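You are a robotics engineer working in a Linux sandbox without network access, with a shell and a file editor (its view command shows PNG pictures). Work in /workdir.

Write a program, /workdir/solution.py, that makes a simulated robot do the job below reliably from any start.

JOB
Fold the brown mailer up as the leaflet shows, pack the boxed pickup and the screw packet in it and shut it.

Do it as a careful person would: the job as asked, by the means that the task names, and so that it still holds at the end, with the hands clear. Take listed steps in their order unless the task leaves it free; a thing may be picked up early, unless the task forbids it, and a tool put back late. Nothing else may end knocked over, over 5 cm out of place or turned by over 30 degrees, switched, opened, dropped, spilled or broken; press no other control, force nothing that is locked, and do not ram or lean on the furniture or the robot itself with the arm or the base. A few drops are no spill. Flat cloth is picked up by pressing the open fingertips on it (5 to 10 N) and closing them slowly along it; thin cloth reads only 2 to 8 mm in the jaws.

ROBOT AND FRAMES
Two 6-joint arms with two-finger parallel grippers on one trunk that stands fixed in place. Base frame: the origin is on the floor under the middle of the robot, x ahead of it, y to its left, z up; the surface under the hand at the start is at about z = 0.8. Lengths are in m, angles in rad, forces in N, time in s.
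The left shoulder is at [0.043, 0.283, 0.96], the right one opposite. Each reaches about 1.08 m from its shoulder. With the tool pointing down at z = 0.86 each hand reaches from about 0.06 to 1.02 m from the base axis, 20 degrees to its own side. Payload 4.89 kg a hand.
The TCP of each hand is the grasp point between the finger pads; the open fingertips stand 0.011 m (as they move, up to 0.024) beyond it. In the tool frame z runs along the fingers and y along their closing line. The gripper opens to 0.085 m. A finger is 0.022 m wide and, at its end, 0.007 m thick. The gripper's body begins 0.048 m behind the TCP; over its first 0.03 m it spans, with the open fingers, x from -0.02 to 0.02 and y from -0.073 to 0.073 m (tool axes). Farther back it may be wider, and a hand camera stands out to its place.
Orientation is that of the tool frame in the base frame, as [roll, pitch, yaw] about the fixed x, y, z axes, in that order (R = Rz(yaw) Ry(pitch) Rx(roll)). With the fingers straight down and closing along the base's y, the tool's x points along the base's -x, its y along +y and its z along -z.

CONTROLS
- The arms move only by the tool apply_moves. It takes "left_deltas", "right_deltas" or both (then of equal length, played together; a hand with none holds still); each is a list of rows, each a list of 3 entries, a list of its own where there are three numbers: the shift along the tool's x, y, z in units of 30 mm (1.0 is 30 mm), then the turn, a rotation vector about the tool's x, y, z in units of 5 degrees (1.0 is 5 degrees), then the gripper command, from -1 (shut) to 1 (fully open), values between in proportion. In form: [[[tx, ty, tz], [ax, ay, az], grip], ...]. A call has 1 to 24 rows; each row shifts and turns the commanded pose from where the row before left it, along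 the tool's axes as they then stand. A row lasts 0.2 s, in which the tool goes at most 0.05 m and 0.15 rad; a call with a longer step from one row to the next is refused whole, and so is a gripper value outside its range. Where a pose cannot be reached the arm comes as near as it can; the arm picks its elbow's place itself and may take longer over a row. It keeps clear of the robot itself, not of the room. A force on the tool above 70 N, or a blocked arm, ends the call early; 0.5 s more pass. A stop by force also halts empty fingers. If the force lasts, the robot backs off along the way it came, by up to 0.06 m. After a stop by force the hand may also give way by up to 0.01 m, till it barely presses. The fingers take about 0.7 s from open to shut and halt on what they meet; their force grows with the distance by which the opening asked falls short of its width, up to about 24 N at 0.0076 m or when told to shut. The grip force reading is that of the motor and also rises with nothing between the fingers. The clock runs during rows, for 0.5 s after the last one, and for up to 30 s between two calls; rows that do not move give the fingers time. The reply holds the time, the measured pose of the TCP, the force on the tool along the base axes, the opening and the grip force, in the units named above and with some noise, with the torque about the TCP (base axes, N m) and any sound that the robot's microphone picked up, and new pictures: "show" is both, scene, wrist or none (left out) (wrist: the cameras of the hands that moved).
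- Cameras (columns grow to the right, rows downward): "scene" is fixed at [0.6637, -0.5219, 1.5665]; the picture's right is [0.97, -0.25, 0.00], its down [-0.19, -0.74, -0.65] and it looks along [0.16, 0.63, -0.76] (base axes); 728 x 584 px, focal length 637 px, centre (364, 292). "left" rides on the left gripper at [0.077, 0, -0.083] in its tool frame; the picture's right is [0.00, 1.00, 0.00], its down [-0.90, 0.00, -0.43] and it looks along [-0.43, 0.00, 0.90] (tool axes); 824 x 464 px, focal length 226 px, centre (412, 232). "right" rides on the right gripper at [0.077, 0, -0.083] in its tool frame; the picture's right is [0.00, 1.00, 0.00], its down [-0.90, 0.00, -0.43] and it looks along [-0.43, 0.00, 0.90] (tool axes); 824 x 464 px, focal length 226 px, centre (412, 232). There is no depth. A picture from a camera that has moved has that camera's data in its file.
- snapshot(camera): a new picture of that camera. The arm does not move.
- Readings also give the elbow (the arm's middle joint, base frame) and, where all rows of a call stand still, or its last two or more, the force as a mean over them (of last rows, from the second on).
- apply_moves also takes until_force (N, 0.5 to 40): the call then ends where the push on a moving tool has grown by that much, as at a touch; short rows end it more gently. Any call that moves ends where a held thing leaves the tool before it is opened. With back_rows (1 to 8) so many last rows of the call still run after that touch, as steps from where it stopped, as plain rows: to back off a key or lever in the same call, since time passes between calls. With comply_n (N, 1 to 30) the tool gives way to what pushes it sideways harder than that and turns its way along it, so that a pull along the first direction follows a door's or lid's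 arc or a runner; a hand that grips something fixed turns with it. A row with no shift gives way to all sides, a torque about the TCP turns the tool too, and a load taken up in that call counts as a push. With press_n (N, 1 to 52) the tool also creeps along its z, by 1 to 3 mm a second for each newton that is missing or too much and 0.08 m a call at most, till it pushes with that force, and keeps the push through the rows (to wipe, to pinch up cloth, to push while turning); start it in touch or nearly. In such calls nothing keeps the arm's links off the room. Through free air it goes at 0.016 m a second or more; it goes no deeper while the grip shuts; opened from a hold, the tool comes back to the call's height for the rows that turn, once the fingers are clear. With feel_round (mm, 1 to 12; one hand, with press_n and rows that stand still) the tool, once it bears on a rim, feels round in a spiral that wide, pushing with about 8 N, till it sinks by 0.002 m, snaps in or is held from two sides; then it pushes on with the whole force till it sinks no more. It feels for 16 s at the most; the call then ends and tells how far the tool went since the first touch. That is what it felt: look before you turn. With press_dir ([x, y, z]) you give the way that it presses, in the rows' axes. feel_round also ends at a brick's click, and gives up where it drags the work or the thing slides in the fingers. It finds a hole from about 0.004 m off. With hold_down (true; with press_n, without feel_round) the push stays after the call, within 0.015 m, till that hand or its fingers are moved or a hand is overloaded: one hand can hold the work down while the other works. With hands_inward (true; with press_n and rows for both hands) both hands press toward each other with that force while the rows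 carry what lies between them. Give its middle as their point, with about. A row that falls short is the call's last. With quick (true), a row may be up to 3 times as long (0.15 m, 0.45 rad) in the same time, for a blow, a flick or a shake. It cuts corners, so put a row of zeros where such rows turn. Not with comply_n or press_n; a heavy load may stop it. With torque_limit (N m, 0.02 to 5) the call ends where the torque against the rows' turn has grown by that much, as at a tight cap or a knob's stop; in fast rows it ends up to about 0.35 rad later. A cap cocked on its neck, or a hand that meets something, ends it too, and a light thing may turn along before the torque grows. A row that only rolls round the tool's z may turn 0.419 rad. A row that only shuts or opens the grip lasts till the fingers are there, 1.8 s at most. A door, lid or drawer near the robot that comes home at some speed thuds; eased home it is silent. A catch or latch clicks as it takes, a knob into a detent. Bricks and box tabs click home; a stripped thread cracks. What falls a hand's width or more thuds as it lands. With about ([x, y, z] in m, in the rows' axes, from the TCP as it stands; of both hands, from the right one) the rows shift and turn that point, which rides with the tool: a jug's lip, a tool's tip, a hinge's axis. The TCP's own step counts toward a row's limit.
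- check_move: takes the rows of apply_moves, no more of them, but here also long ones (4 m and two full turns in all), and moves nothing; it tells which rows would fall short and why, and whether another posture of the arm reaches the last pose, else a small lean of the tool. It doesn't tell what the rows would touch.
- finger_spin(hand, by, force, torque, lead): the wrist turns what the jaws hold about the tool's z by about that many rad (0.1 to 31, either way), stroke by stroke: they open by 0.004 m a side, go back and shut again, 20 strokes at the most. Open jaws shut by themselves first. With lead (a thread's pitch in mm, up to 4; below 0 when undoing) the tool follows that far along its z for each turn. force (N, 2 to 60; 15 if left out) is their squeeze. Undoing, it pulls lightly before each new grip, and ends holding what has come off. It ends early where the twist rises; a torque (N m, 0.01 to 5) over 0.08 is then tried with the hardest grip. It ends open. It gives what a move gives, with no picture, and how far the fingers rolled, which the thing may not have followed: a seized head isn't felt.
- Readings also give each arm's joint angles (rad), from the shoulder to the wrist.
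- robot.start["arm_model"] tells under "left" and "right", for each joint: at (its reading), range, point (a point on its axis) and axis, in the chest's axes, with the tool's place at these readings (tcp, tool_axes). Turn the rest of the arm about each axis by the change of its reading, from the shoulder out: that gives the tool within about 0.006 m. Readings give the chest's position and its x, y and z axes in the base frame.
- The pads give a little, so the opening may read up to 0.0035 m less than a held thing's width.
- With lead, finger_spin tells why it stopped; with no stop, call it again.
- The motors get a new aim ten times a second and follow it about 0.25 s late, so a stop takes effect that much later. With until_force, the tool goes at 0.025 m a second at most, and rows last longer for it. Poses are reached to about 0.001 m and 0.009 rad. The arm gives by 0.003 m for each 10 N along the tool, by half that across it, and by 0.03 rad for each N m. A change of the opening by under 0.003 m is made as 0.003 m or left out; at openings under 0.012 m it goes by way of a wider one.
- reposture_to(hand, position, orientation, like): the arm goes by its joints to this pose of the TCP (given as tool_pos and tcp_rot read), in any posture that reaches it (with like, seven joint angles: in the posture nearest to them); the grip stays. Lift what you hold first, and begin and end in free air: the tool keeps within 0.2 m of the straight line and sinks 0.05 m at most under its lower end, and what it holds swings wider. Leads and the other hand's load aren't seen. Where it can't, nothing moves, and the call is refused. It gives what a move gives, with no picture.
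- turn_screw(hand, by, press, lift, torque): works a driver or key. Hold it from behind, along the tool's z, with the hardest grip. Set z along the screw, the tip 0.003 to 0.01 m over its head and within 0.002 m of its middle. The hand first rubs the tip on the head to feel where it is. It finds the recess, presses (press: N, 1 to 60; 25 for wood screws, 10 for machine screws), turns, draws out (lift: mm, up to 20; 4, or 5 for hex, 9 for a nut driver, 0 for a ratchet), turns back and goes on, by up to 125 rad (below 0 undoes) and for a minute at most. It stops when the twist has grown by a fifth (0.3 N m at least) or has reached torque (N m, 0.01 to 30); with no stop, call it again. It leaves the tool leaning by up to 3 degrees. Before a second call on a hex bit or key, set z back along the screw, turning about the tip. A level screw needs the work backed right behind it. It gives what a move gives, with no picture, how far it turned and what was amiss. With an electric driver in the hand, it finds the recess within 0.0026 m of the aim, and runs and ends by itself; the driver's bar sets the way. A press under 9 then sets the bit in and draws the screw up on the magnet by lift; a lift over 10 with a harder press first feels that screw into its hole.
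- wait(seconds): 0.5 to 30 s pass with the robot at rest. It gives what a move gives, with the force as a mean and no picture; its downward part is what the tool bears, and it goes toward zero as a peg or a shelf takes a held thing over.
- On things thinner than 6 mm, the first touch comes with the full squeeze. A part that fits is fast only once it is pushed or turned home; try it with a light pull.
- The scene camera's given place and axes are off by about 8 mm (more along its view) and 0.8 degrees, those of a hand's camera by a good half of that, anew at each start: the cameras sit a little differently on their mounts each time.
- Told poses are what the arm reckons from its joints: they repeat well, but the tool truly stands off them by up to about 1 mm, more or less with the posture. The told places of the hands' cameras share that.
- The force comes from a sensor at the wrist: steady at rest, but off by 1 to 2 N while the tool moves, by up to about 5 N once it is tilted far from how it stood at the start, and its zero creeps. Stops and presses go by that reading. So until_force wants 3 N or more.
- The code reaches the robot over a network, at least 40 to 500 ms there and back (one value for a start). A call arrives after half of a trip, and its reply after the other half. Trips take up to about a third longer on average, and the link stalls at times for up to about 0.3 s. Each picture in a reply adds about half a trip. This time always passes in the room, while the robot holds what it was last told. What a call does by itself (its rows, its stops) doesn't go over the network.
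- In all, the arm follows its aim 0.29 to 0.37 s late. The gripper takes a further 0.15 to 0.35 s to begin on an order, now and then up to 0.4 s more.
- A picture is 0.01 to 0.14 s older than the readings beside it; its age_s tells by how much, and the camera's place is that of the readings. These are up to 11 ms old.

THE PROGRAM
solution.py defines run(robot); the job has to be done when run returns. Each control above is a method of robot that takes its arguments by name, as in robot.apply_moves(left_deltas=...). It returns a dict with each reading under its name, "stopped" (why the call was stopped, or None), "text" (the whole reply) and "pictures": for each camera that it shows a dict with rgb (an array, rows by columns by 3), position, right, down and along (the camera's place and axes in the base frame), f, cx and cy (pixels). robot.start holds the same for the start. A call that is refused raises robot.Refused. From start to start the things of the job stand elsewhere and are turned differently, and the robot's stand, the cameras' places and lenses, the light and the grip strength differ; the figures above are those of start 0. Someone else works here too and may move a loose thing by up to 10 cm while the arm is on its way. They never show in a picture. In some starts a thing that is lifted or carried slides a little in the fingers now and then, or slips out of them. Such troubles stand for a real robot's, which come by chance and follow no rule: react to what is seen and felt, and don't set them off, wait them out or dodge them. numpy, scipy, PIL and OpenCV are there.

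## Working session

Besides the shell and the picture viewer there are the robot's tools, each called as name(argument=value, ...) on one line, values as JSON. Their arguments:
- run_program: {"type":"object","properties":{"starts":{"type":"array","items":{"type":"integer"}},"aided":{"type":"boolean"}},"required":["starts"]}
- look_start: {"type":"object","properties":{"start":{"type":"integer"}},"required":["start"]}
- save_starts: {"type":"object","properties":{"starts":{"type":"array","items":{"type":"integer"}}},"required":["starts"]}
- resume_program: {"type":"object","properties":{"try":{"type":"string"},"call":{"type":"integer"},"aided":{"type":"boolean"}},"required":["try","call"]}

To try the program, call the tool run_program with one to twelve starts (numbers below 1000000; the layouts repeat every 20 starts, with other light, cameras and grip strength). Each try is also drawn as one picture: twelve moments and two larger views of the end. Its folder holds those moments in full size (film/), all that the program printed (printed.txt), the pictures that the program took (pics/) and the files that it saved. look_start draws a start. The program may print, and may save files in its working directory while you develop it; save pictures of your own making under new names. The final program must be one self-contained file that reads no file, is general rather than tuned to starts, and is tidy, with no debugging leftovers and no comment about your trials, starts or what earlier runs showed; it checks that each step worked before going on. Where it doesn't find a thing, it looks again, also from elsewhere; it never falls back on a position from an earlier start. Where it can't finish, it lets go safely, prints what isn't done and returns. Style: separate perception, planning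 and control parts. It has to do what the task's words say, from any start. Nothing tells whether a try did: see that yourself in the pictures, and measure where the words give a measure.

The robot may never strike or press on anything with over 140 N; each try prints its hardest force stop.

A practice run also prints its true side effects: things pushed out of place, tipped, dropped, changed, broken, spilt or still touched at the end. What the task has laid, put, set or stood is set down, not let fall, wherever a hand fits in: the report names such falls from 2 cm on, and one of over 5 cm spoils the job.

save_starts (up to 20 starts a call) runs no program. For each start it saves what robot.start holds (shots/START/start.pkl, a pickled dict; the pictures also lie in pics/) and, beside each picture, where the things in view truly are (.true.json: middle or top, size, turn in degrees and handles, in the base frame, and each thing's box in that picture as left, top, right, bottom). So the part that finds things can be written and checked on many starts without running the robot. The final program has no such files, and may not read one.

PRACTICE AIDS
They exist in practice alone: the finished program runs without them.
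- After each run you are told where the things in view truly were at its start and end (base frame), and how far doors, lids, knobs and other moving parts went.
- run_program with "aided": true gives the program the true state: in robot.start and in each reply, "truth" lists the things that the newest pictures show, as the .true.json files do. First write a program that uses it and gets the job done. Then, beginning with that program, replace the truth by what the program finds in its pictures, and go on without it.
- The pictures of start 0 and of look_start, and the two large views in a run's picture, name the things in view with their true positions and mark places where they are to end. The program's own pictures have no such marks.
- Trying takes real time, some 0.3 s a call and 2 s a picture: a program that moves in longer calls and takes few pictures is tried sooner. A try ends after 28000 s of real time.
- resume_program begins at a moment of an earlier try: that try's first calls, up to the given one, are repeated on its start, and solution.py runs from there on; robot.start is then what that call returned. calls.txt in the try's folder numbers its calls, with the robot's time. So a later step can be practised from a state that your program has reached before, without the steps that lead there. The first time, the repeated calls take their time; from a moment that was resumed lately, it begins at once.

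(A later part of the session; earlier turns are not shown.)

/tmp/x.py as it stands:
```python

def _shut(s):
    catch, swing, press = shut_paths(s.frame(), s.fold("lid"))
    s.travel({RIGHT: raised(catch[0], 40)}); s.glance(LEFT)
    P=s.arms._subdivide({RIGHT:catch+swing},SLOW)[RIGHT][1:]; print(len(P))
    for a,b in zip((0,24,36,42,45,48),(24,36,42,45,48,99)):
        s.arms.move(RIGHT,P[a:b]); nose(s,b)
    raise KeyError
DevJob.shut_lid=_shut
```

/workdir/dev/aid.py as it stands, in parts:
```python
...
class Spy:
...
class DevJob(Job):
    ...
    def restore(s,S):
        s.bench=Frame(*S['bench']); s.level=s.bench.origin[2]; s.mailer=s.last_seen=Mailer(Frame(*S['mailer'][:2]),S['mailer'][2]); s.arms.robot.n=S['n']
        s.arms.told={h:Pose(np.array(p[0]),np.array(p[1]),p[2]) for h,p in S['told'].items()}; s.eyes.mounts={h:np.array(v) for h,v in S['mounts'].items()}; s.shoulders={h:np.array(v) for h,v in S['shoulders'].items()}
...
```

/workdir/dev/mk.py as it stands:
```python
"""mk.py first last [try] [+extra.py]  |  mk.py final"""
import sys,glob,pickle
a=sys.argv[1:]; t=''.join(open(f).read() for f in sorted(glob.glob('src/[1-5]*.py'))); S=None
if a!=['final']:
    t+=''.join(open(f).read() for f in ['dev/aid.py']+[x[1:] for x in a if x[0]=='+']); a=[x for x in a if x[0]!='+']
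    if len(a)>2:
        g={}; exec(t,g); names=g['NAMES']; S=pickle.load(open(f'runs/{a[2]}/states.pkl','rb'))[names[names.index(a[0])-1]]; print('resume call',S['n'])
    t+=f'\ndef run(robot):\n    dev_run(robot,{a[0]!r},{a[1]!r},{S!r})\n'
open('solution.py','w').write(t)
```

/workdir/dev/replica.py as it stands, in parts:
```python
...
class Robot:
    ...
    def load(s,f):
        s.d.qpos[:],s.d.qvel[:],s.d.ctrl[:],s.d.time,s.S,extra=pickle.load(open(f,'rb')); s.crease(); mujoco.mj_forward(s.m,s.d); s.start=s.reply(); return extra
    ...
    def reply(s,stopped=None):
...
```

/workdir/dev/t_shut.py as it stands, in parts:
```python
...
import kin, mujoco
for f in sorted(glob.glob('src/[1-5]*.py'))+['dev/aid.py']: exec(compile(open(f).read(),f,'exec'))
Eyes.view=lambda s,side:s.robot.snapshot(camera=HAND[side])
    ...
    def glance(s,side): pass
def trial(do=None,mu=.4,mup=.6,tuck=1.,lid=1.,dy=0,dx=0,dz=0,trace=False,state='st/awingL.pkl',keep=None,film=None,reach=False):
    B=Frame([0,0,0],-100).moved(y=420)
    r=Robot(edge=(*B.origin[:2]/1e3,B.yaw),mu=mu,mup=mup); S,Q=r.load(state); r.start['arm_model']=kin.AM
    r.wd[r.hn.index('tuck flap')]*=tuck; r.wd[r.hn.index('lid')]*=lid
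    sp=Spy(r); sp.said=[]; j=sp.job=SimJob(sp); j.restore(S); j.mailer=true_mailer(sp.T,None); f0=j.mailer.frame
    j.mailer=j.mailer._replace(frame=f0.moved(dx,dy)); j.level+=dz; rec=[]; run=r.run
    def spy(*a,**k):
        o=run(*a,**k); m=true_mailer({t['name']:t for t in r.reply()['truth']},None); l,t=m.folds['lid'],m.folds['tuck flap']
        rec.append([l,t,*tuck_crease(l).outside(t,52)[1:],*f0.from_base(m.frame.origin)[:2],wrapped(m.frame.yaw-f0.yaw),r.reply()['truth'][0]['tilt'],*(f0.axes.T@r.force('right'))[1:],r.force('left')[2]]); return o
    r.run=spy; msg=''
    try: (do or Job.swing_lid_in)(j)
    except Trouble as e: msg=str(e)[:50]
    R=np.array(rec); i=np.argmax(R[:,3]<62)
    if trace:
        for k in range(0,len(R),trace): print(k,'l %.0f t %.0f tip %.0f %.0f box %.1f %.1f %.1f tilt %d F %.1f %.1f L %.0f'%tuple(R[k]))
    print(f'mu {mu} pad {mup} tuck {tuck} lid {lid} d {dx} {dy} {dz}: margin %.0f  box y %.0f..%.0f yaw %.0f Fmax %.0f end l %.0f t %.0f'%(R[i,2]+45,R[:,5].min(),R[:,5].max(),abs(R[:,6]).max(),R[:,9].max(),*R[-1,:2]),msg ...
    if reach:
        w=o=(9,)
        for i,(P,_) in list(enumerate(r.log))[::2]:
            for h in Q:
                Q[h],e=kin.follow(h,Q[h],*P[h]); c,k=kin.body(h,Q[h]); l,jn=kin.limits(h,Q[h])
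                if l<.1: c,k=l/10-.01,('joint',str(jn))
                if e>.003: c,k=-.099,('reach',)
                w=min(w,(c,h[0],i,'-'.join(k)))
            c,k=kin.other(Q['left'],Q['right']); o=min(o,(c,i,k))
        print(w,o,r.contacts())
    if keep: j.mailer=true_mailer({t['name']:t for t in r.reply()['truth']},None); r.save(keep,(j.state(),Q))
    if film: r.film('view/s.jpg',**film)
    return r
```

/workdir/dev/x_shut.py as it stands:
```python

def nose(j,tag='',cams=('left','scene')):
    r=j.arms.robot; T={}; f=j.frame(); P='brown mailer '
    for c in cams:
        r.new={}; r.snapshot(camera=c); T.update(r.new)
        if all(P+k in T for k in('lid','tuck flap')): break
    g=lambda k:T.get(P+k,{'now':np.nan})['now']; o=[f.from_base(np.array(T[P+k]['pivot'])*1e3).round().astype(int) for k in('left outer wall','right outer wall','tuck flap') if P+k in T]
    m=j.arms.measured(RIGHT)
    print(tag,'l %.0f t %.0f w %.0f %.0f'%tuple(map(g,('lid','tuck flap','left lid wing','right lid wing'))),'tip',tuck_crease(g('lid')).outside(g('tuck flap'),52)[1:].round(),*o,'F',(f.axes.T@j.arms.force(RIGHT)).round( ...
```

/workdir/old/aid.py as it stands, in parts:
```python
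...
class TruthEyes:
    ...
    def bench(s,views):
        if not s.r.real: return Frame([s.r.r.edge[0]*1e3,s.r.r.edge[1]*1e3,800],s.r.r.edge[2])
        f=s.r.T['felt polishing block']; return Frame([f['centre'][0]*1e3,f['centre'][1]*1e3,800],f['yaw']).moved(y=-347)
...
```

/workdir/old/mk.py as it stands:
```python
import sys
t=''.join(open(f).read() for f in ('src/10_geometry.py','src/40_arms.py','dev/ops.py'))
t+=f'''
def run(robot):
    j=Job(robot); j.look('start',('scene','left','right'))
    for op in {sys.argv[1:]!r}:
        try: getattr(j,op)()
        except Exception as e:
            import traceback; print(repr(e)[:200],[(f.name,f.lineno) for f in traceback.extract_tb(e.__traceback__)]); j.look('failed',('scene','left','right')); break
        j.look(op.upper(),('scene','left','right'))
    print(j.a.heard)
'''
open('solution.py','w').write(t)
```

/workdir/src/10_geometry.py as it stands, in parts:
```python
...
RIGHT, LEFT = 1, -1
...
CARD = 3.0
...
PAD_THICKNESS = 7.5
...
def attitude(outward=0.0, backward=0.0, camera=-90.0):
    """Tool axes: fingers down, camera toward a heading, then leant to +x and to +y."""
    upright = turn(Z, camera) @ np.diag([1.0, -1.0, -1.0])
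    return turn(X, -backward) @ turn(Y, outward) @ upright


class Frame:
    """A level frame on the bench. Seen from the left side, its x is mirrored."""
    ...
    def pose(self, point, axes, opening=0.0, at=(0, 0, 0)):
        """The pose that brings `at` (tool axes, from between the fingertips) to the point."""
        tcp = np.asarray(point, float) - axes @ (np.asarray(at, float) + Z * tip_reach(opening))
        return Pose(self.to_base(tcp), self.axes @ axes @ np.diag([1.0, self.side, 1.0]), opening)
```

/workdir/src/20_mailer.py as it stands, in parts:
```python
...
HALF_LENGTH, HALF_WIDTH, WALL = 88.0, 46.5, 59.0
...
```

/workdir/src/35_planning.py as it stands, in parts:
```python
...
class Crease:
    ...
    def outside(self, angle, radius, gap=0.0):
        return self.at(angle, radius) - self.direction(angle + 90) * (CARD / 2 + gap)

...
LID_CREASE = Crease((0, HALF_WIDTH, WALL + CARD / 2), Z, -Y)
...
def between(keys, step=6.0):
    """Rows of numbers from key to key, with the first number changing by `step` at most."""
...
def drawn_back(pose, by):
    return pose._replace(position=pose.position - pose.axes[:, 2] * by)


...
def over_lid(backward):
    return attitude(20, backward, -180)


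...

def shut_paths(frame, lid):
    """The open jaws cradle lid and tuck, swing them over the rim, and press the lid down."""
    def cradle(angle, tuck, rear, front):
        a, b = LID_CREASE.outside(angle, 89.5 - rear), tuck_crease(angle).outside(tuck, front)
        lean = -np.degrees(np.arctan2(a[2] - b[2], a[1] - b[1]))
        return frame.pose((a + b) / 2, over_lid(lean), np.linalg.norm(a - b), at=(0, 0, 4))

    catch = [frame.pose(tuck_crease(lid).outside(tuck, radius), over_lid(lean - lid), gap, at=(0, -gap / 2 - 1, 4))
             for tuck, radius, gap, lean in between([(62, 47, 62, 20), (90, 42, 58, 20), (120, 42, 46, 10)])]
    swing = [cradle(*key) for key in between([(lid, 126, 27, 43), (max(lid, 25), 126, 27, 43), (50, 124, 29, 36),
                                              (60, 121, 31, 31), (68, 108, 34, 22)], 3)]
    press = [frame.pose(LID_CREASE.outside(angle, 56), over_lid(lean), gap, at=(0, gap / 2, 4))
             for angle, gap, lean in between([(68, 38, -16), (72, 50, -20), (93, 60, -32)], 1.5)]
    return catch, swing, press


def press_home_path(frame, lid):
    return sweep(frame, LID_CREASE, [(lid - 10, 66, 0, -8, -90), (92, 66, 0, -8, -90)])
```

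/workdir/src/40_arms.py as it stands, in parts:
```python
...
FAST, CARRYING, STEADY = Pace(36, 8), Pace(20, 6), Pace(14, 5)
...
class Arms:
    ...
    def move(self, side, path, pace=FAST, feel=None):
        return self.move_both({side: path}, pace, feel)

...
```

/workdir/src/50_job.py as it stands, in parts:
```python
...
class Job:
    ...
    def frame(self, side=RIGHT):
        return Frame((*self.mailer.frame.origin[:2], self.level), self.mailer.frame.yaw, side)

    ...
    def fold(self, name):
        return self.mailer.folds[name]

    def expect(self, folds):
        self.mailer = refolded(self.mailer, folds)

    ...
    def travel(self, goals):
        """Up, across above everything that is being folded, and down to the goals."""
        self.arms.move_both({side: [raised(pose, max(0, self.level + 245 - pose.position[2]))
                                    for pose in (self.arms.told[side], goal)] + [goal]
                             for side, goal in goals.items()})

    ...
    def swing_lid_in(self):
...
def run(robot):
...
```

resume_program(try="047_start5", call=496, aided=true)

```text
start 5: the program ran to its end; ended at 1289 s after 14 calls; force stops 0; side effects: order box lid is still touched; order box flap is still touched; picture: runs/048_start5/film.png
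truly, at the start (base frame, m): brown mailer middle [0.768, -0.108, 0.801], turned 79.0 degrees; boxed pickup middle [0.915, 0.114, 0.809], turned -78.0 degrees; brown mailer inside top [0.764, -0.107, 0.803], turned 79.0 degrees; screw packet middle [0.909, -0.337, 0.808], turned -118.0 degrees; brown mailer left lid wing middle [0.602, -0.175, 0.801], turned to 0.0 degrees (shut 90.0, open 0.0); brown mailer left back ear middle [0.675, -0.196, 0.801], turned to 0.0 degrees (shut 90.0, open 0.0); brown mailer left inner wall middle [0.733, -0.287, 0.801], turned to -0.0 degrees (shut 90.0, open 0.0); brown mailer left wall top middle [0.739, -0.256, 0.801], turned to -0.0 degrees (shut 90.0, open 0.0); brown mailer left outer wall middle [0.746, -0.223, 0.801], turned to -0.0 degrees (shut 90.0, open 0.0); nine-volt battery middle [0.716, 0.555, 0.812], turned -92.0 degrees; brown mailer lid middle [0.62, -0.079, 0.801], turned to -0.0 degrees (shut 90.0, open 0.0); brown mailer tuck flap middle [0.551, -0.065, 0.801], turned to -0.0 degrees (shut 90.0, open 0.0); nine-volt battery middle [0.718, 0.625, 0.812], turned -92.0 degrees; brown mailer back wall middle [0.693, -0.093, 0.801], turned to -0.0 degrees (shut 90.0, open 0.0); battery tray middle [0.741, 0.591, 0.808], turned -92.0 degrees; brown mailer left front ear middle [0.821, -0.225, 0.801], turned to -0.0 degrees (shut 90.0, open 0.0)
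truly, at the end (base frame, m): brown mailer middle [0.509, -0.007, 0.801], turned -94.0 degrees; brown mailer tuck flap middle [0.466, -0.005, 0.877], turned to 98.4 degrees (shut 90.0, open 0.0); brown mailer lid middle [0.514, -0.007, 0.881], turned to 61.6 degrees (shut 90.0, open 0.0); brown mailer front wall middle [0.463, -0.004, 0.831], turned to 91.1 degrees (shut 90.0, open 0.0); brown mailer right lid wing middle [0.5, -0.083, 0.862], turned to 91.2 degrees (shut 90.0, open 0.0); brown mailer right wall top middle [0.504, -0.092, 0.861], turned to 88.1 degrees (shut 90.0, open 0.0); brown mailer left lid wing middle [0.509, 0.068, 0.862], turned to 94.1 degrees (shut 90.0, open 0.0); brown mailer back wall middle [0.555, -0.01, 0.831], turned to 91.3 degrees (shut 90.0, open 0.0); brown mailer left wall top middle [0.514, 0.078, 0.861], turned to 89.5 degrees (shut 90.0, open 0.0); brown mailer right outer wall middle [0.503, -0.096, 0.831], turned to 89.5 degrees (shut 90.0, open 0.0); brown mailer left inner wall middle [0.514, 0.074, 0.832], turned to 89.8 degrees (shut 90.0, open 0.0); brown mailer left outer wall middle [0.514, 0.081, 0.831], turned to 89.5 degrees (shut 90.0, open 0.0); nine-volt battery middle [0.716, 0.555, 0.812], turned -92.0 degrees
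truly, parts that move: brown mailer left lid wing turns from 90 (shut) to 0 (open) degrees: 0 at the start, -0.4 to 165.6 on the way, 94.1 at the end; brown mailer left back ear turns from 90 (shut) to 0 (open) degrees: 0 at the start, -24.7 to 160.7 on the way, 89.4 at the end; brown mailer left inner wall turns from 90 (shut) to 0 (open) degrees: -0 at the start, -0 to 108.5 on the way, 89.8 at the end; brown mailer left wall top turns from 90 (shut) to 0 (open) degrees: -0 at the start, -0.4 to 98.6 on the way, 89.5 at the end; brown mailer left outer wall turns from 90 (shut) to 0 (open) degrees: -0 at the start, -0.6 to 90.4 on the way, 89.5 at the end; brown mailer lid turns from 90 (shut) to 0 (open) degrees: -0 at the start, -61.5 to 61.6 on the way, 61.6 at the end; brown mailer tuck flap turns from 90 (shut) to 0 (open) degrees: -0 at the start, -4 to 126.4 on the way, 98.4 at the end; brown mailer back wall turns from 90 (shut) to 0 (open) degrees: -0 at the start, -0 to 146.7 on the way, 91.3 at the end
58
24 l -14 t 119 w 94 91 tip [ 17. 135.] [89  2 -2] [  0  69 145] F [0 1 2] w 38/37
36 l 15 t 121 w 94 91 tip [-14. 111.] [88  3 -2] [ -1  23 144] F [-1  0  2] w 38/37
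42 l 30 t 120 w 94 91 tip [-26.  94.] [88  3 -2] [  0   1 134] F [-1  0  4] w 38/36
45 l 38 t 118 w 94 91 tip [-31.  85.] [88  3 -2] [ -1 -10 127] F [ 0 -1  5] w 36/35
48 l 45 t 117 w 94 91 tip [-34.  75.] [88  3 -2] [  0 -18 119] F [-2 -2  5] w 36/34
99 l 62 t 98 w 94 91 tip [-51.  55.] [88  4 -2] [  0 -32  98] F [ 0 -1  5] w 38/37
FAILED shut KeyError() [('carry_out', 1413), ('_shut', 1503)] []
```

```bash
cd /workdir && python3 - <<'E'
import pickle
S=pickle.load(open('runs/047_start5/states.pkl','rb'))['wingL']; print(S['bench'],S['mailer'][:2])
import re
t=open('dev/aid.py').read()
t=t.replace("s.level=s.bench.origin[2];","s.level=800.;")
open('dev/aid.py','w').write(t)
import glob
for f in sorted(glob.glob('runs/04[67]*/states.pkl')): print(f[5:16],round(pickle.load(open(f,'rb'))['survey']['bench'][0][2],1),end='; ')
E
cat > /tmp/a.py <<'E'
exec(open('dev/t_shut.py').read())
trial(dz=3.5,dy=-1.1,trace=2,mup=1.)
E
python3 /tmp/a.py | sed -n '22,42p;$p'
```

```text
([391.2615087779761, -13.663152959026394, 802.7634867834021], -91.9999999999996) ([505.55426357582695, -7.19616814586397, 802.7634867834021], -93.97895038933292)
046_start15 801.5; 046_start17 800.7; 046_start7/ 802.5; 046_start9/ 802.0; 047_start12 800.1; 047_start15 801.3; 047_start5/ 802.8; 047_start8/ 801.9; 42 l -13 t 122 tip 17 132 box 0.0 0.0 0.0 tilt 0 F 0.9 1.3 L 0
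44 l -11 t 122 tip 14 131 box 0.0 0.0 0.0 tilt 0 F 1.2 1.6 L 0
46 l -5 t 122 tip 7 127 box 0.0 -0.1 0.0 tilt 0 F 0.9 1.5 L 0
48 l 1 t 122 tip 1 123 box 0.0 -0.1 0.0 tilt 0 F 0.8 1.4 L -0
50 l 6 t 122 tip -5 118 box 0.0 -0.1 0.0 tilt 0 F 0.6 1.3 L 0
52 l 12 t 122 tip -10 113 box -0.1 -0.1 0.0 tilt 0 F 0.2 2.5 L 0
54 l 17 t 122 tip -15 107 box -0.1 -0.1 0.0 tilt 0 F -0.2 2.8 L 0
56 l 23 t 123 tip -19 101 box -0.1 -0.1 0.0 tilt 0 F -0.5 2.8 L 0
58 l 28 t 122 tip -23 96 box -0.1 -0.1 0.0 tilt 0 F -0.0 4.4 L 0
60 l 33 t 121 tip -26 89 box 0.1 -0.1 0.0 tilt 0 F -0.9 5.2 L 0
62 l 39 t 120 tip -30 82 box 0.1 0.0 0.0 tilt 0 F -1.6 5.6 L 0
64 l 45 t 119 tip -33 74 box 0.2 0.1 0.0 tilt 0 F -2.1 5.4 L 0
66 l 51 t 117 tip -35 67 box 0.2 0.3 0.0 tilt 0 F -2.6 5.3 L 0
68 l 55 t 114 tip -38 62 box 0.2 1.2 0.0 tilt 0 F -2.2 4.1 L 0
70 l 59 t 111 tip -41 56 box 0.2 1.9 0.1 tilt 0 F -2.6 4.8 L 0
72 l 62 t 103 tip -47 53 box 0.1 3.5 0.1 tilt 0 F -0.9 3.5 L 0
74 l 66 t 101 tip -49 47 box 0.1 3.5 0.1 tilt 0 F -0.8 4.9 L 0
76 l 68 t 100 tip -49 43 box 0.1 3.5 0.1 tilt 0 F -0.5 4.4 L 0
78 l 69 t 100 tip -49 42 box 0.1 3.5 0.1 tilt 0 F -0.2 4.1 L -0
80 l 69 t 100 tip -48 41 box 0.1 3.5 0.1 tilt 0 F 0.3 3.9 L 0
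82 l 70 t 100 tip -48 39 box 0.1 3.5 0.1 tilt 0 F 0.2 3.8 L 0
mu 0.4 pad 1.0 tuck 1.0 lid 1.0 d 0 -1.1 3.5: margin 7  box y -0..4 yaw 0 Fmax 6 end l 91 t 88 
```

```bash
cd /workdir && sed -i 's/zip((0,24,36,42,45,48),(24,36,42,45,48,99))/zip((0,24,48,50,52,53,54,55,56),(24,48,50,52,53,54,55,56,99))/' /tmp/x.py && python3 dev/mk.py shut shut 047_start5 +dev/x_shut.py +/tmp/x.py
```

```text
resume call 496
```

resume_program(try="047_start5", call=496, aided=true)

```text
start 5: the program ran to its end; ended at 1295 s after 21 calls; force stops 0; side effects: order box lid is still touched; picture: runs/049_start5/film.png
truly, at the start (base frame, m): brown mailer middle [0.768, -0.108, 0.801], turned 79.0 degrees; boxed pickup middle [0.915, 0.114, 0.809], turned -78.0 degrees; brown mailer inside top [0.764, -0.107, 0.803], turned 79.0 degrees; screw packet middle [0.909, -0.337, 0.808], turned -118.0 degrees; brown mailer left lid wing middle [0.602, -0.175, 0.801], turned to 0.0 degrees (shut 90.0, open 0.0); brown mailer left back ear middle [0.675, -0.196, 0.801], turned to 0.0 degrees (shut 90.0, open 0.0); brown mailer left inner wall middle [0.733, -0.287, 0.801], turned to -0.0 degrees (shut 90.0, open 0.0); brown mailer left wall top middle [0.739, -0.256, 0.801], turned to -0.0 degrees (shut 90.0, open 0.0); brown mailer left outer wall middle [0.746, -0.223, 0.801], turned to -0.0 degrees (shut 90.0, open 0.0); nine-volt battery middle [0.716, 0.555, 0.812], turned -92.0 degrees; brown mailer lid middle [0.62, -0.079, 0.801], turned to -0.0 degrees (shut 90.0, open 0.0); brown mailer tuck flap middle [0.551, -0.065, 0.801], turned to -0.0 degrees (shut 90.0, open 0.0); nine-volt battery middle [0.718, 0.625, 0.812], turned -92.0 degrees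; brown mailer back wall middle [0.693, -0.093, 0.801], turned to -0.0 degrees (shut 90.0, open 0.0); battery tray middle [0.741, 0.591, 0.808], turned -92.0 degrees; brown mailer left front ear middle [0.821, -0.225, 0.801], turned to -0.0 degrees (shut 90.0, open 0.0)
truly, at the end (base frame, m): brown mailer middle [0.508, -0.007, 0.801], turned -94.0 degrees; brown mailer tuck flap middle [0.468, -0.004, 0.87], turned to 106.2 degrees (shut 90.0, open 0.0); brown mailer lid middle [0.512, -0.007, 0.878], turned to 65.4 degrees (shut 90.0, open 0.0); brown mailer front wall middle [0.462, -0.003, 0.831], turned to 89.8 degrees (shut 90.0, open 0.0); brown mailer right lid wing middle [0.499, -0.083, 0.859], turned to 91.2 degrees (shut 90.0, open 0.0); brown mailer right wall top middle [0.502, -0.092, 0.861], turned to 88.1 degrees (shut 90.0, open 0.0); brown mailer left lid wing middle [0.509, 0.069, 0.859], turned to 94.0 degrees (shut 90.0, open 0.0); brown mailer right inner wall middle [0.503, -0.088, 0.832], turned to 91.2 degrees (shut 90.0, open 0.0); brown mailer back wall middle [0.554, -0.01, 0.831], turned to 91.3 degrees (shut 90.0, open 0.0); brown mailer left wall top middle [0.514, 0.078, 0.861], turned to 89.5 degrees (shut 90.0, open 0.0); brown mailer right outer wall middle [0.502, -0.095, 0.831], turned to 89.5 degrees (shut 90.0, open 0.0); brown mailer left inner wall middle [0.514, 0.075, 0.832], turned to 89.8 degrees (shut 90.0, open 0.0); brown mailer left front ear middle [0.488, 0.08, 0.829], turned to 89.4 degrees (shut 90.0, open 0.0); brown mailer left outer wall middle [0.514, 0.082, 0.831], turned to 89.5 degrees (shut 90.0, open 0.0); nine-volt battery middle [0.716, 0.555, 0.812], turned -92.0 degrees
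truly, parts that move: brown mailer left lid wing turns from 90 (shut) to 0 (open) degrees: 0 at the start, 0 to 94.1 on the way, 94 at the end; brown mailer left back ear turns from 90 (shut) to 0 (open) degrees: 0 at the start, 0 to 89.4 on the way, 89.4 at the end; brown mailer left inner wall turns from 90 (shut) to 0 (open) degrees: -0 at the start, -0 to 89.8 on the way, 89.8 at the end; brown mailer left wall top turns from 90 (shut) to 0 (open) degrees: -0 at the start, -0 to 89.5 on the way, 89.5 at the end; brown mailer left outer wall turns from 90 (shut) to 0 (open) degrees: -0 at the start, -0 to 89.5 on the way, 89.5 at the end; brown mailer lid turns from 90 (shut) to 0 (open) degrees: -0 at the start, -30.1 to 65.4 on the way, 65.4 at the end; brown mailer tuck flap turns from 90 (shut) to 0 (open) degrees: -0 at the start, -0 to 123.5 on the way, 106.2 at the end; brown mailer back wall turns from 90 (shut) to 0 (open) degrees: -0 at the start, -0 to 91.3 on the way, 91.3 at the end
58
24 l -14 t 124 w 94 91 tip [ 19. 131.] [88  2  1] [  0  69 148] F [0 1 2] w 38/37
48 l 47 t 120 w 94 91 tip [-32.  71.] [88  3  1] [  0 -20 120] F [-2 -1  3] w 35/34
50 l 51 t 118 w 94 91 tip [-35.  66.] [88  3  1] [ -1 -24 115] F [ 0 -1  5] w 35/33
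52 l 56 t 116 w 94 91 tip [-37.  60.] [88  3  1] [  0 -28 109] F [ 0 -3  5] w 35/33
53 l 58 t 113 w 94 91 tip [-39.  58.] [88  3  1] [  0 -30 107] F [-1 -2  5] w 35/34
54 l 59 t 113 w 94 91 tip [-39.  56.] [88  2  1] [  0 -31 105] F [0 0 3] w 36/34
55 l 60 t 111 w 94 91 tip [-41.  54.] [88  2  1] [  0 -33 103] F [-1 -2  5] w 36/35
56 l 62 t 107 w 94 91 tip [-44.  52.] [-89   2   1] [88  3  1] [ -1 -32 101] F [-1 -1  4] w 36/35
99 l 65 t 106 w 94 91 tip [-44.  47.] [-89   2   1] [88  3  1] [ -1 -35  96] F [-1  0  2] w 37/37
FAILED shut KeyError() [('carry_out', 1413), ('_shut', 1503)] ['#501 lost']
```

```bash
cd /workdir && cat > /tmp/a.py <<'E'
exec(open('dev/t_shut.py').read())
src=open('src/35_planning.py').read(); src=src[src.index('def shut_paths'):src.index('def press_home_path')]
def variant(keys,press):
    t=re.sub(r'between\(\[\(lid, 126.*?\], 3\)',f'between({keys}, 3)',src,flags=re.S)
    t=re.sub(r'press = .*?1\.5\)\]',f'press = [frame.pose(LID_CREASE.outside(angle, radius), over_lid(lean), gap, at=(0, gap / 2, 4)) for angle, radius, gap, lean in between({press}, 1.5)]',t,flags=re.S)
    exec(t,globals()); c,s,p=shut_paths(Frame((0,0,0),0),-30); print(keys,[(round(q.opening),round(np.degrees(np.arctan2(-q.axes[1,2],-q.axes[2,2])))) for q in s[-16::2]+s[-1:]])
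V={'a':('[(lid,126,27,43),(10,126,27,43),(40,130,44,43),(60,130,46,42),(66,126,46,37),(71,108,46,22)]','[(71,44,46,-5),(76,54,54,-18),(93,56,60,-32)]'),
   'b':('[(lid,126,27,43),(10,126,27,43),(40,134,40,43),(62,134,42,40),(67,128,42,35),(72,108,42,21)]','[(72,48,44,-5),(76,54,54,-18),(93,56,60,-32)]')}
variant(*V[sys.argv[1]])
trial(reach=True)
for k in (dict(mu=.25),dict(mup=.3),dict(tuck=1.3,lid=.8),dict(tuck=.8,lid=1.3),dict(dy=-4,dz=4,mup=1.),dict(dy=4,dz=4,mup=1.),dict(dy=-4,dz=-4,mup=1.),dict(dy=4,dz=-4,mup=1.),dict(mup=1.)): trial(**k)
E
python3 /tmp/a.py a > /tmp/a.out & python3 /tmp/a.py b > /tmp/b.out; wait; cat /tmp/a.out /tmp/b.out
```

```text
[(lid,126,27,43),(10,126,27,43),(40,130,44,43),(60,130,46,42),(66,126,46,37),(71,108,46,22)] [(38, -10), (39, -12), (39, -14), (40, -18), (40, -23), (40, -27), (41, -29), (44, -18), (47, -10)]
mu 0.4 pad 0.6 tuck 1.0 lid 1.0 d 0 0 0: margin 20  box y -8..1 yaw 1 Fmax 7 end l 94 t 85 
(np.float64(0.1134784528991527), 'r', 108, 'cam-fore') (np.float64(0.11824269851542016), 46, ('knuckle', 'cam')) R+pad~lid 10; R-pad~front wall 3; R-pad~tuck flap 7
mu 0.25 pad 0.6 tuck 1.0 lid 1.0 d 0 0 0: margin 19  box y -8..3 yaw 1 Fmax 7 end l 94 t 85 
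mu 0.4 pad 0.3 tuck 1.0 lid 1.0 d 0 0 0: margin 21  box y -6..2 yaw 1 Fmax 7 end l 94 t 85 
mu 0.4 pad 0.6 tuck 1.3 lid 0.8 d 0 0 0: margin 14  box y -4..6 yaw 2 Fmax 7 end l 95 t 84 
mu 0.4 pad 0.6 tuck 0.8 lid 1.3 d 0 0 0: margin 26  box y -13..0 yaw 0 Fmax 9 end l 92 t 88 
mu 0.4 pad 1.0 tuck 1.0 lid 1.0 d 0 -4 4: margin 101  box y -83..0 yaw 9 Fmax 70 end l 2 t 114 stopped in row 22: the force on the tool passed it
mu 0.4 pad 1.0 tuck 1.0 lid 1.0 d 0 4 4: margin 18  box y -4..5 yaw 1 Fmax 7 end l 89 t 90 
mu 0.4 pad 1.0 tuck 1.0 lid 1.0 d 0 -4 -4: margin 28  box y -28..0 yaw 3 Fmax 48 end l 70 t 100 
mu 0.4 pad 1.0 tuck 1.0 lid 1.0 d 0 4 -4: margin 26  box y -18..1 yaw 3 Fmax 50 end l 71 t 100 
mu 0.4 pad 1.0 tuck 1.0 lid 1.0 d 0 0 0: margin 20  box y -12..1 yaw 2 Fmax 9 end l 89 t 90 
[(lid,126,27,43),(10,126,27,43),(40,134,40,43),(62,134,42,40),(67,128,42,35),(72,108,42,21)] [(36, -17), (35, -20), (35, -23), (35, -27), (35, -31), (35, -34), (36, -33), (40, -21), (43, -13)]
mu 0.4 pad 0.6 tuck 1.0 lid 1.0 d 0 0 0: margin 24  box y -5..2 yaw 1 Fmax 6 end l 94 t 85 
(np.float64(0.11347844844949503), 'r', 100, 'cam-fore') (np.float64(0.11824269851542016), 46, ('knuckle', 'cam')) R+pad~lid 9; R-pad~tuck flap 6
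mu 0.25 pad 0.6 tuck 1.0 lid 1.0 d 0 0 0: margin 23  box y -5..3 yaw 1 Fmax 6 end l 94 t 85 
mu 0.4 pad 0.3 tuck 1.0 lid 1.0 d 0 0 0: margin 25  box y -2..2 yaw 0 Fmax 7 end l 94 t 85 
mu 0.4 pad 0.6 tuck 1.3 lid 0.8 d 0 0 0: margin 19  box y -1..5 yaw 1 Fmax 7 end l 95 t 84 
mu 0.4 pad 0.6 tuck 0.8 lid 1.3 d 0 0 0: margin 30  box y -11..0 yaw 1 Fmax 8 end l 92 t 87 
mu 0.4 pad 1.0 tuck 1.0 lid 1.0 d 0 -4 4: margin 101  box y -84..0 yaw 8 Fmax 69 end l 1 t 114 stopped in row 20: the force on the tool passed it
mu 0.4 pad 1.0 tuck 1.0 lid 1.0 d 0 4 4: margin 23  box y -1..4 yaw 1 Fmax 9 end l 89 t 90 
mu 0.4 pad 1.0 tuck 1.0 lid 1.0 d 0 -4 -4: margin 29  box y -29..0 yaw 4 Fmax 55 end l 77 t 97 
mu 0.4 pad 1.0 tuck 1.0 lid 1.0 d 0 4 -4: margin 27  box y -6..1 yaw 1 Fmax 14 end l 94 t 85 
mu 0.4 pad 1.0 tuck 1.0 lid 1.0 d 0 0 0: margin 21  box y -4..3 yaw 1 Fmax 10 end l 94 t 85 
```

```bash
cd /workdir && python3 - <<'E'
t=open('dev/t_shut.py').read()
t=t.replace("dz=0,trace","dz=0,dl=0,quiet=False,trace").replace("j.level+=dz;","j.level+=dz; j.expect({'lid':j.fold('lid')+dl});")
t=t.replace("    print(f'mu {mu}","    if quiet: return '%.0f(%.0f..%.0f%s)'%(R[i,2]+45,R[:,5].min(),R[:,5].max(),' F%.0f l%.0f'%(R[:,9].max(),R[-1,0]) if R[:,9].max()>12 or R[-1,0]<85 else '')\n    print(f'mu {mu}")
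t+='''
CASES=(dict(mup=.9),dict(mu=.28,mup=.9),dict(mup=.4),dict(tuck=1.3,lid=.8,mup=.7),dict(tuck=.8,lid=1.3,mup=.9),dict(dy=-3,dz=3,mup=1.),dict(dy=3,dz=3,mup=1.),dict(dy=-3,dz=-3,mup=1.),dict(dy=3,dz=-3,mup=1.),dict(mup=1.,dl=5),dict(mup=1.,dl=-5),dict(mup=1.3))
def table(**kw): print(*[trial(quiet=True,**{**k,**kw}) for k in CASES],flush=True)
src=open('src/35_planning.py').read(); src=src[src.index('def shut_paths'):src.index('def press_home_path')]
def variant(keys,press,depth=4):
    t=re.sub(r'between\\(\\[\\(lid, 126.*?\\], 3\\)',f'between({keys}, 3)',src,flags=re.S).replace('at=(0, 0, 4)',f'at=(0, 0, {depth})')
    t=re.sub(r'press = .*?1\\.5\\)\\]',f'press = [frame.pose(LID_CREASE.outside(angle, radius), over_lid(lean), gap, at=(0, gap / 2, {depth})) for angle, radius, gap, lean in between({press}, 1.5)]',t,flags=re.S)
    exec(t,globals()); c,s,p=shut_paths(Frame((0,0,0),0),-30); print(keys,depth,[(round(q.opening),round(np.degrees(np.arctan2(-q.axes[1,2],-q.axes[2,2])))) for q in c[-1:]+s[:1]+s[-5:]])
'''
open('dev/t_shut.py','w').write(t)
E
cat > /tmp/a.py <<'E'
exec(open('dev/t_shut.py').read())
if sys.argv[1]=='a':
    table()
    variant('[(lid,132,33,40),(61,132,33,40),(65,122,33,33),(69,106,33,21)]','[(69,56,38,-14),(73,56,50,-20),(93,56,60,-32)]'); table()
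else:
    variant('[(lid,128,34,38),(61,128,34,38),(65,120,34,31),(69,104,34,20)]','[(69,56,38,-14),(73,56,50,-20),(91,56,60,-32)]',1); table()
    variant('[(lid,136,36,42),(61,136,36,42),(65,126,36,35),(69,108,36,22)]','[(69,54,38,-14),(73,56,50,-20),(93,56,60,-32)]'); table()
E
python3 /tmp/a.py a > /tmp/a.out & python3 /tmp/a.py b > /tmp/b.out; wait; cat /tmp/a.out /tmp/b.out
```

```text
12(-0..3) 13(-4..3) 12(-0..5) 11(-0..5) 19(-7..0) 7(-1..2) 10(-0..7) 17(-5..0) 16(0..4) 101(-59..0 F64 l37) 11(-0..4) 12(-0..3)
[(lid,132,33,40),(61,132,33,40),(65,122,33,33),(69,106,33,21)] 4 [(46, 40), (33, 43), (33, -48), (34, -42), (35, -36), (36, -26), (36, -17)]
23(-1..1) 26(-5..0) 23(-0..1) 22(-0..2) 29(-15..0 F16 l93) 20(-3..0) 23(-0..3) 25(-5..0) 26(-1..0) 101(-55..0 F63 l36) 23(-0..1) 26(-6..0)
[(lid,128,34,38),(61,128,34,38),(65,120,34,31),(69,104,34,20)] 1 [(46, 40), (34, 50), (34, -41), (35, -36), (35, -31), (36, -22), (37, -14)]
23(-2..0) 27(-8..0) 22(-0..1) 21(-1..0) 25(-32..0 F41 l36) 22(-7..0) 22(-1..2) 26(-7..0) 26(-2..0) 101(-51..0 F66 l34) 22(-2..0) 26(-9..0)
[(lid,136,36,42),(61,136,36,42),(65,126,36,35),(69,108,36,22)] 4 [(46, 40), (32, 42), (32, -49), (34, -42), (35, -37), (37, -25), (38, -16)]
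27(-2..0) 29(-5..0) 29(-3..0) 26(-2..1) 30(-15..0 F18 l92) 24(-3..0) 26(-0..3) 29(-8..0) 30(-3..0) 101(-51..0 F64 l34) 26(-2..1) 29(-6..0)
```

```bash
cd /workdir && cat > /tmp/a.py <<'E'
exec(open('dev/t_shut.py').read())
base=src
def go(catch,front):
    global src
    src=base.replace('[(62, 47, 62, 20), (90, 42, 58, 20), (120, 42, 46, 10)]',catch)
    variant(f'[(lid,133,33,{front}),(61,133,33,{front}),(65,123,33,33),(69,107,33,21)]','[(69,56,38,-14),(73,56,50,-20),(93,56,60,-32)]'); print(catch)
    for mup in(.6,1.): print('   ',*[f'{dl}:'+trial(quiet=True,mup=mup,dl=dl) for dl in(-12,-8,-4,0,2,4,6,8)],flush=True)
if sys.argv[1]=='a':
    go('[(62, 47, 62, 20), (90, 42, 58, 20), (120, 42, 46, 10)]',40); go('[(60, 42, 66, 20), (90, 38, 60, 20), (120, 37, 48, 10)]',40)
else:
    go('[(56, 40, 70, 15), (90, 36, 62, 18), (120, 35, 48, 12)]',38);go('[(56, 38, 70, 15), (90, 33, 62, 18), (120, 33, 48, 12)]',38)
E
python3 /tmp/a.py a > /tmp/a.out & python3 /tmp/a.py b > /tmp/b.out; wait; cat /tmp/a.out /tmp/b.out | grep -v '^\[(lid'; python3 - <<'E'
import pickle,glob
for f in sorted(glob.glob('runs/04[679]*/log.pkl')):
    print(f[5:16],[(round(o['right_width']*1e3),o['right_finger_force']) for n,t,o in pickle.load(open(f,'rb')) if t=='shut'][:11])
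E
```

```text
[(62, 47, 62, 20), (90, 42, 58, 20), (120, 42, 46, 10)]
    -12:24(-0..1) -8:24(-0..1) -4:24(-0..1) 0:24(-0..1) 2:101(-55..0 F66 l34) 4:101(-54..0 F66 l33) 6:101(-54..0 F66 l34) 8:101(-54..0 F67 l33)
    -12:24(-0..1) -8:23(-0..1) -4:24(-1..0) 0:24(-1..0) 2:101(-60..0 F60 l31) 4:101(-54..0 F64 l36) 6:101(-55..0 F62 l36) 8:-45(-52..0 F51 l48)
[(60, 42, 66, 20), (90, 38, 60, 20), (120, 37, 48, 10)]
    -12:24(-0..1) -8:24(-0..1) -4:24(-0..1) 0:24(-0..1) 2:24(-0..1) 4:101(-54..0 F67 l33) 6:101(-54..0 F66 l33) 8:101(-54..0 F66 l34)
    -12:24(-0..1) -8:23(-0..1) -4:23(-0..1) 0:24(-1..1) 2:24(-1..0) 4:101(-55..0 F63 l37) 6:101(-55..0 F54 l36) 8:101(-55..0 F62 l36)
[(56, 40, 70, 15), (90, 36, 62, 18), (120, 35, 48, 12)]
    -12:24(-0..1) -8:24(-0..1) -4:24(-0..1) 0:24(-0..1) 2:24(-0..1) 4:24(-1..1) 6:101(-55..0 F76 l53) 8:101(-55..0 F69 l34)
    -12:23(-0..1) -8:23(-0..1) -4:23(-0..1) 0:25(-2..0) 2:24(-2..0) 4:25(-3..0) 6:101(-55..0 F63 l36) 8:101(-55..0 F63 l36)
[(56, 38, 70, 15), (90, 33, 62, 18), (120, 33, 48, 12)]
    -12:22(-35..0 F49 l59) -8:24(-0..1) -4:24(-0..1) 0:24(-0..1) 2:24(-0..1) 4:24(-0..1) 6:24(-1..1) 8:101(-55..0 F67 l34)
    -12:-24(-3..4 F26 l63) -8:23(-0..1) -4:23(-0..1) 0:24(-2..0) 2:24(-2..0) 4:25(-2..0) 6:25(-4..0) 8:101(-55..0 F62 l36)
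046_start15 []
046_start17 [(62, 0.0), (38, 0.2), (36, 4.0), (47, 0.7), (61, 1.9), (60, 0.1)]
046_start7/ [(62, 0.1), (37, 0.5), (34, 3.4), (38, 2.8), (60, 2.2), (60, 0.0)]
046_start9/ [(62, 0.1), (37, 0.2), (35, 3.1), (37, 4.3), (68, 16.4), (60, 0.1), (60, 0.0)]
047_start12 [(62, 0.1), (37, 0.5), (34, 2.7), (37, 0.4), (60, 2.3), (60, 0.0), (0, 33.7), (0, 34.3), (0, 31.4), (0, 33.7)]
047_start15 [(62, 0.1), (37, 0.2), (34, 3.9), (37, 1.0), (61, 1.5), (61, 0.1), (0, 31.5), (0, 31.6), (0, 28.7), (0, 31.5)]
047_start5/ [(62, 0.1), (38, 0.2), (36, 3.2), (40, 9.3), (69, 26.1), (60, 1.6), (62, 0.1), (36, 0.6), (37, 0.1), (61, 4.7), (60, 0.2)]
047_start8/ [(63, 0.0), (38, 1.1), (36, 3.9), (39, 3.1), (61, 1.9), (61, 0.0), (0, 20.4), (0, 20.6), (0, 18.0), (0, 21.0)]
049_start5/ [(62, 0.0), (38, 0.9), (35, 2.5), (35, 2.4), (35, 3.6), (35, 3.3), (35, 3.1), (36, 3.7), (36, 3.2), (36, 3.4), (37, 0.8)]
```

```bash
cd /workdir && python3 - <<'E'
t=open('dev/t_shut.py').read()
t=t.replace("dl=0,quiet","dl=0,sprung=None,quiet").replace("    sp=Spy(r)","""    if sprung:
        for n,v in zip(('lid','tuck flap'),sprung): i=r.hn.index(n); r.d.qpos[r.qa[i]]=np.radians(v); r.S['rest'][i]=v-3*(n=='lid')
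        r.run(r.S['cmd'],r.S['cmd'],.5); r.start={**r.start,**r.reply()}
    sp=Spy(r)""")
open('dev/t_shut.py','w').write(t)
E
cat > /tmp/a.py <<'E'
exec(open('dev/t_shut.py').read())
base=src
def go(catch,front):
    global src
    src=base.replace('[(62, 47, 62, 20), (90, 42, 58, 20), (120, 42, 46, 10)]',catch)
    variant(f'[(lid,133,33,{front}),(61,133,33,{front}),(65,123,33,33),(69,107,33,21)]','[(69,56,38,-14),(73,56,50,-20),(93,56,60,-32)]'); print(catch)
    for mup in(.6,1.): print('   ',*[f'{dl}:'+trial(quiet=True,mup=mup,sprung=(dl,64)) for dl in(-10,5,23,35,46)],flush=True)
if sys.argv[1]=='a':
    go('[(56, 39, 70, 15), (90, 35, 62, 18), (120, 35, 48, 12)]',39); trial(mup=.9,sprung=(23,64),trace=3,film=dict(az=90,el=0,n=8,size=(330,330),scale=1000),reach=True)
else:
    go('[(56, 40, 70, 30), (90, 38, 62, 30), (120, 38, 48, 20)]',39)
E
python3 /tmp/a.py a > /tmp/a.out & python3 /tmp/a.py b > /tmp/b.out; wait; cat /tmp/a.out /tmp/b.out | grep -v '^\[(lid'
```

```text
[(56, 39, 70, 15), (90, 35, 62, 18), (120, 35, 48, 12)]
    -10:24(0..1) 5:23(0..1) 23:-30(0..43 F12 l52) 35:-30(-0..43 F11 l52) 46:-29(-0..39 F10 l55)
    -10:24(0..1) 5:23(0..1) 23:-30(0..37 F10 l65) 35:-30(-0..38 F15 l56) 46:-30(-0..38 F15 l56)
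0 l 21 t 64 tip -37 150 box 0.0 0.0 0.0 tilt 0 F 0.0 0.0 L 0
3 l 21 t 64 tip -37 150 box 0.0 0.0 0.0 tilt 0 F 0.0 0.0 L 0
6 l 21 t 64 tip -37 150 box 0.0 0.0 0.0 tilt 0 F 0.0 0.0 L 0
9 l 21 t 64 tip -37 150 box 0.0 0.0 0.0 tilt 0 F 0.0 0.0 L 0
12 l 21 t 64 tip -37 150 box 0.0 0.0 0.0 tilt 0 F 0.0 0.0 L 0
15 l 21 t 64 tip -37 150 box 0.0 0.0 0.0 tilt 0 F 0.0 0.0 L 0
18 l 21 t 64 tip -37 150 box 0.0 0.0 0.0 tilt 0 F 0.0 0.0 L 0
21 l 21 t 64 tip -37 150 box 0.0 0.0 0.0 tilt 0 F 0.0 0.0 L 0
24 l 22 t 71 tip -39 142 box -0.0 0.1 0.1 tilt 0 F -1.3 1.7 L 0
27 l 28 t 74 tip -46 131 box -0.4 11.3 2.2 tilt 0 F -0.6 1.5 L 0
30 l 33 t 76 tip -52 120 box -1.5 23.2 3.4 tilt 0 F -2.2 3.6 L 0
33 l 41 t 72 tip -60 109 box -2.9 36.8 4.6 tilt 0 F -2.3 4.5 L 0
36 l 50 t 68 tip -69 94 box -3.5 37.3 4.6 tilt 0 F -0.0 1.7 L 0
39 l 54 t 67 tip -71 88 box -3.6 37.2 4.6 tilt 0 F -0.4 1.9 L 0
42 l 59 t 66 tip -73 78 box -3.6 37.2 4.6 tilt 0 F 0.9 1.2 L 0
45 l 64 t 66 tip -75 67 box -3.6 37.2 4.6 tilt 1 F 0.6 1.3 L 0
48 l 70 t 66 tip -75 56 box -3.7 37.1 4.6 tilt 1 F 1.0 1.3 L 0
51 l 72 t 64 tip -76 51 box -3.8 37.1 4.6 tilt 1 F 0.9 1.5 L 0
54 l 74 t 64 tip -75 48 box -3.7 37.0 4.6 tilt 2 F 0.8 1.5 L 0
57 l 75 t 64 tip -75 45 box -3.8 37.0 4.6 tilt 2 F 0.8 1.5 L 0
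60 l 76 t 64 tip -75 43 box -3.8 37.0 4.6 tilt 2 F 0.8 1.5 L -0
63 l 76 t 64 tip -75 43 box -3.8 37.0 4.6 tilt 2 F 0.8 1.5 L 0
66 l 77 t 64 tip -74 40 box -3.8 36.9 4.6 tilt 2 F 0.9 1.5 L -0
69 l 79 t 64 tip -74 37 box -3.8 36.9 4.6 tilt 2 F 0.9 1.5 L 0
72 l 82 t 64 tip -73 31 box -3.8 36.9 4.6 tilt 3 F 0.9 1.6 L 0
75 l 84 t 61 tip -74 29 box -3.8 36.8 4.6 tilt 3 F 0.8 4.9 L 0
78 l 85 t 58 tip -75 28 box -3.7 36.5 4.6 tilt 6 F 0.2 6.6 L 0
81 l 84 t 60 tip -74 28 box -1.7 35.7 4.8 tilt 11 F -0.0 4.0 L 0
84 l 83 t 62 tip -73 28 box -1.6 35.8 4.8 tilt 10 F 0.7 2.9 L 0
87 l 75 t 64 tip -75 45 box -4.0 36.4 4.4 tilt 0 F 0.2 1.3 L -0
90 l 59 t 65 tip -74 80 box -4.0 36.4 4.4 tilt 0 F 0.3 2.0 L 0
mu 0.4 pad 0.9 tuck 1.0 lid 1.0 d 0 0 0: margin -30  box y 0..37 yaw 5 Fmax 10 end l 57 t 66 
(np.float64(0.1027190024109765), 'r', 48, 'cam-fore') (np.float64(0.11633061941951348), 18, ('knuckle', 'cam')) R+pad~lid 10; R+pad~tuck flap 2; R-pad~tuck flap 5
[(56, 40, 70, 30), (90, 38, 62, 30), (120, 38, 48, 20)]
    -10:24(0..1) 5:23(0..1) 23:-30(0..43 F11 l52) 35:-29(-0..39 F10 l55) 46:-29(-0..39 F12 l55)
    -10:25(-1..0) 5:24(-0..1) 23:-29(0..36 F10 l57) 35:-29(-0..34 F12 l65) 46:-28(-0..33 F12 l64)
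```

```bash
cd /workdir && cat > /tmp/a.py <<'E'
exec(open('dev/t_shut.py').read())
base=src
def do(j):
    p=j.frame(LEFT).pose((0,HALF_WIDTH+CARD/2+PAD_THICKNESS,35),attitude(30,30,0))
    j.travel({LEFT:drawn_back(p,130)}); j.arms.move(LEFT,p,STEADY); j.swing_lid_in()
def go(catch,front):
    global src
    src=base.replace('[(62, 47, 62, 20), (90, 42, 58, 20), (120, 42, 46, 10)]',catch)
    variant(f'[(lid,133,33,{front}),(61,133,33,{front}),(65,123,33,33),(69,107,33,21)]','[(69,56,38,-14),(73,56,50,-20),(93,56,60,-32)]'); print(catch)
    for mup in(.6,1.): print('   ',*[f'{dl}:'+trial(do,quiet=True,mup=mup,sprung=(dl,64)) for dl in(12,23,35,46)],flush=True)
if sys.argv[1]=='a':
    go('[(56, 39, 70, 15), (90, 35, 62, 18), (120, 35, 48, 12)]',39); trial(do,mup=.9,sprung=(23,64),reach=True)
else:
    go('[(56, 40, 70, 30), (90, 38, 62, 30), (120, 38, 48, 20)]',39)
E
python3 /tmp/a.py a > /tmp/a.out & python3 /tmp/a.py b > /tmp/b.out; wait; cat /tmp/a.out /tmp/b.out | grep -v '^\[(lid'
```

```text
[(56, 39, 70, 15), (90, 35, 62, 18), (120, 35, 48, 12)]
    12:25(-3..0) 23:25(-3..0) 35:25(-3..0) 46:25(-3..0)
    12:25(-3..0) 23:25(-3..0) 35:25(-3..0) 46:26(-3..0)
mu 0.4 pad 0.9 tuck 1.0 lid 1.0 d 0 0 0: margin 25  box y -3..0 yaw 1 Fmax 6 end l 94 t 85 
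(np.float64(0.10008507964713251), 'r', 72, 'cam-fore') (np.float64(0.03074443925784919), 56, ('knuckle', 'fingers')) L-follower~back wall 4; R+pad~lid 13; R-pad~tuck flap 7
[(56, 40, 70, 30), (90, 38, 62, 30), (120, 38, 48, 20)]
    12:25(-3..0) 23:25(-3..0) 35:25(-3..0) 46:25(-3..0)
    12:25(-3..0) 23:25(-3..0) 35:25(-3..0) 46:25(-3..0)
```

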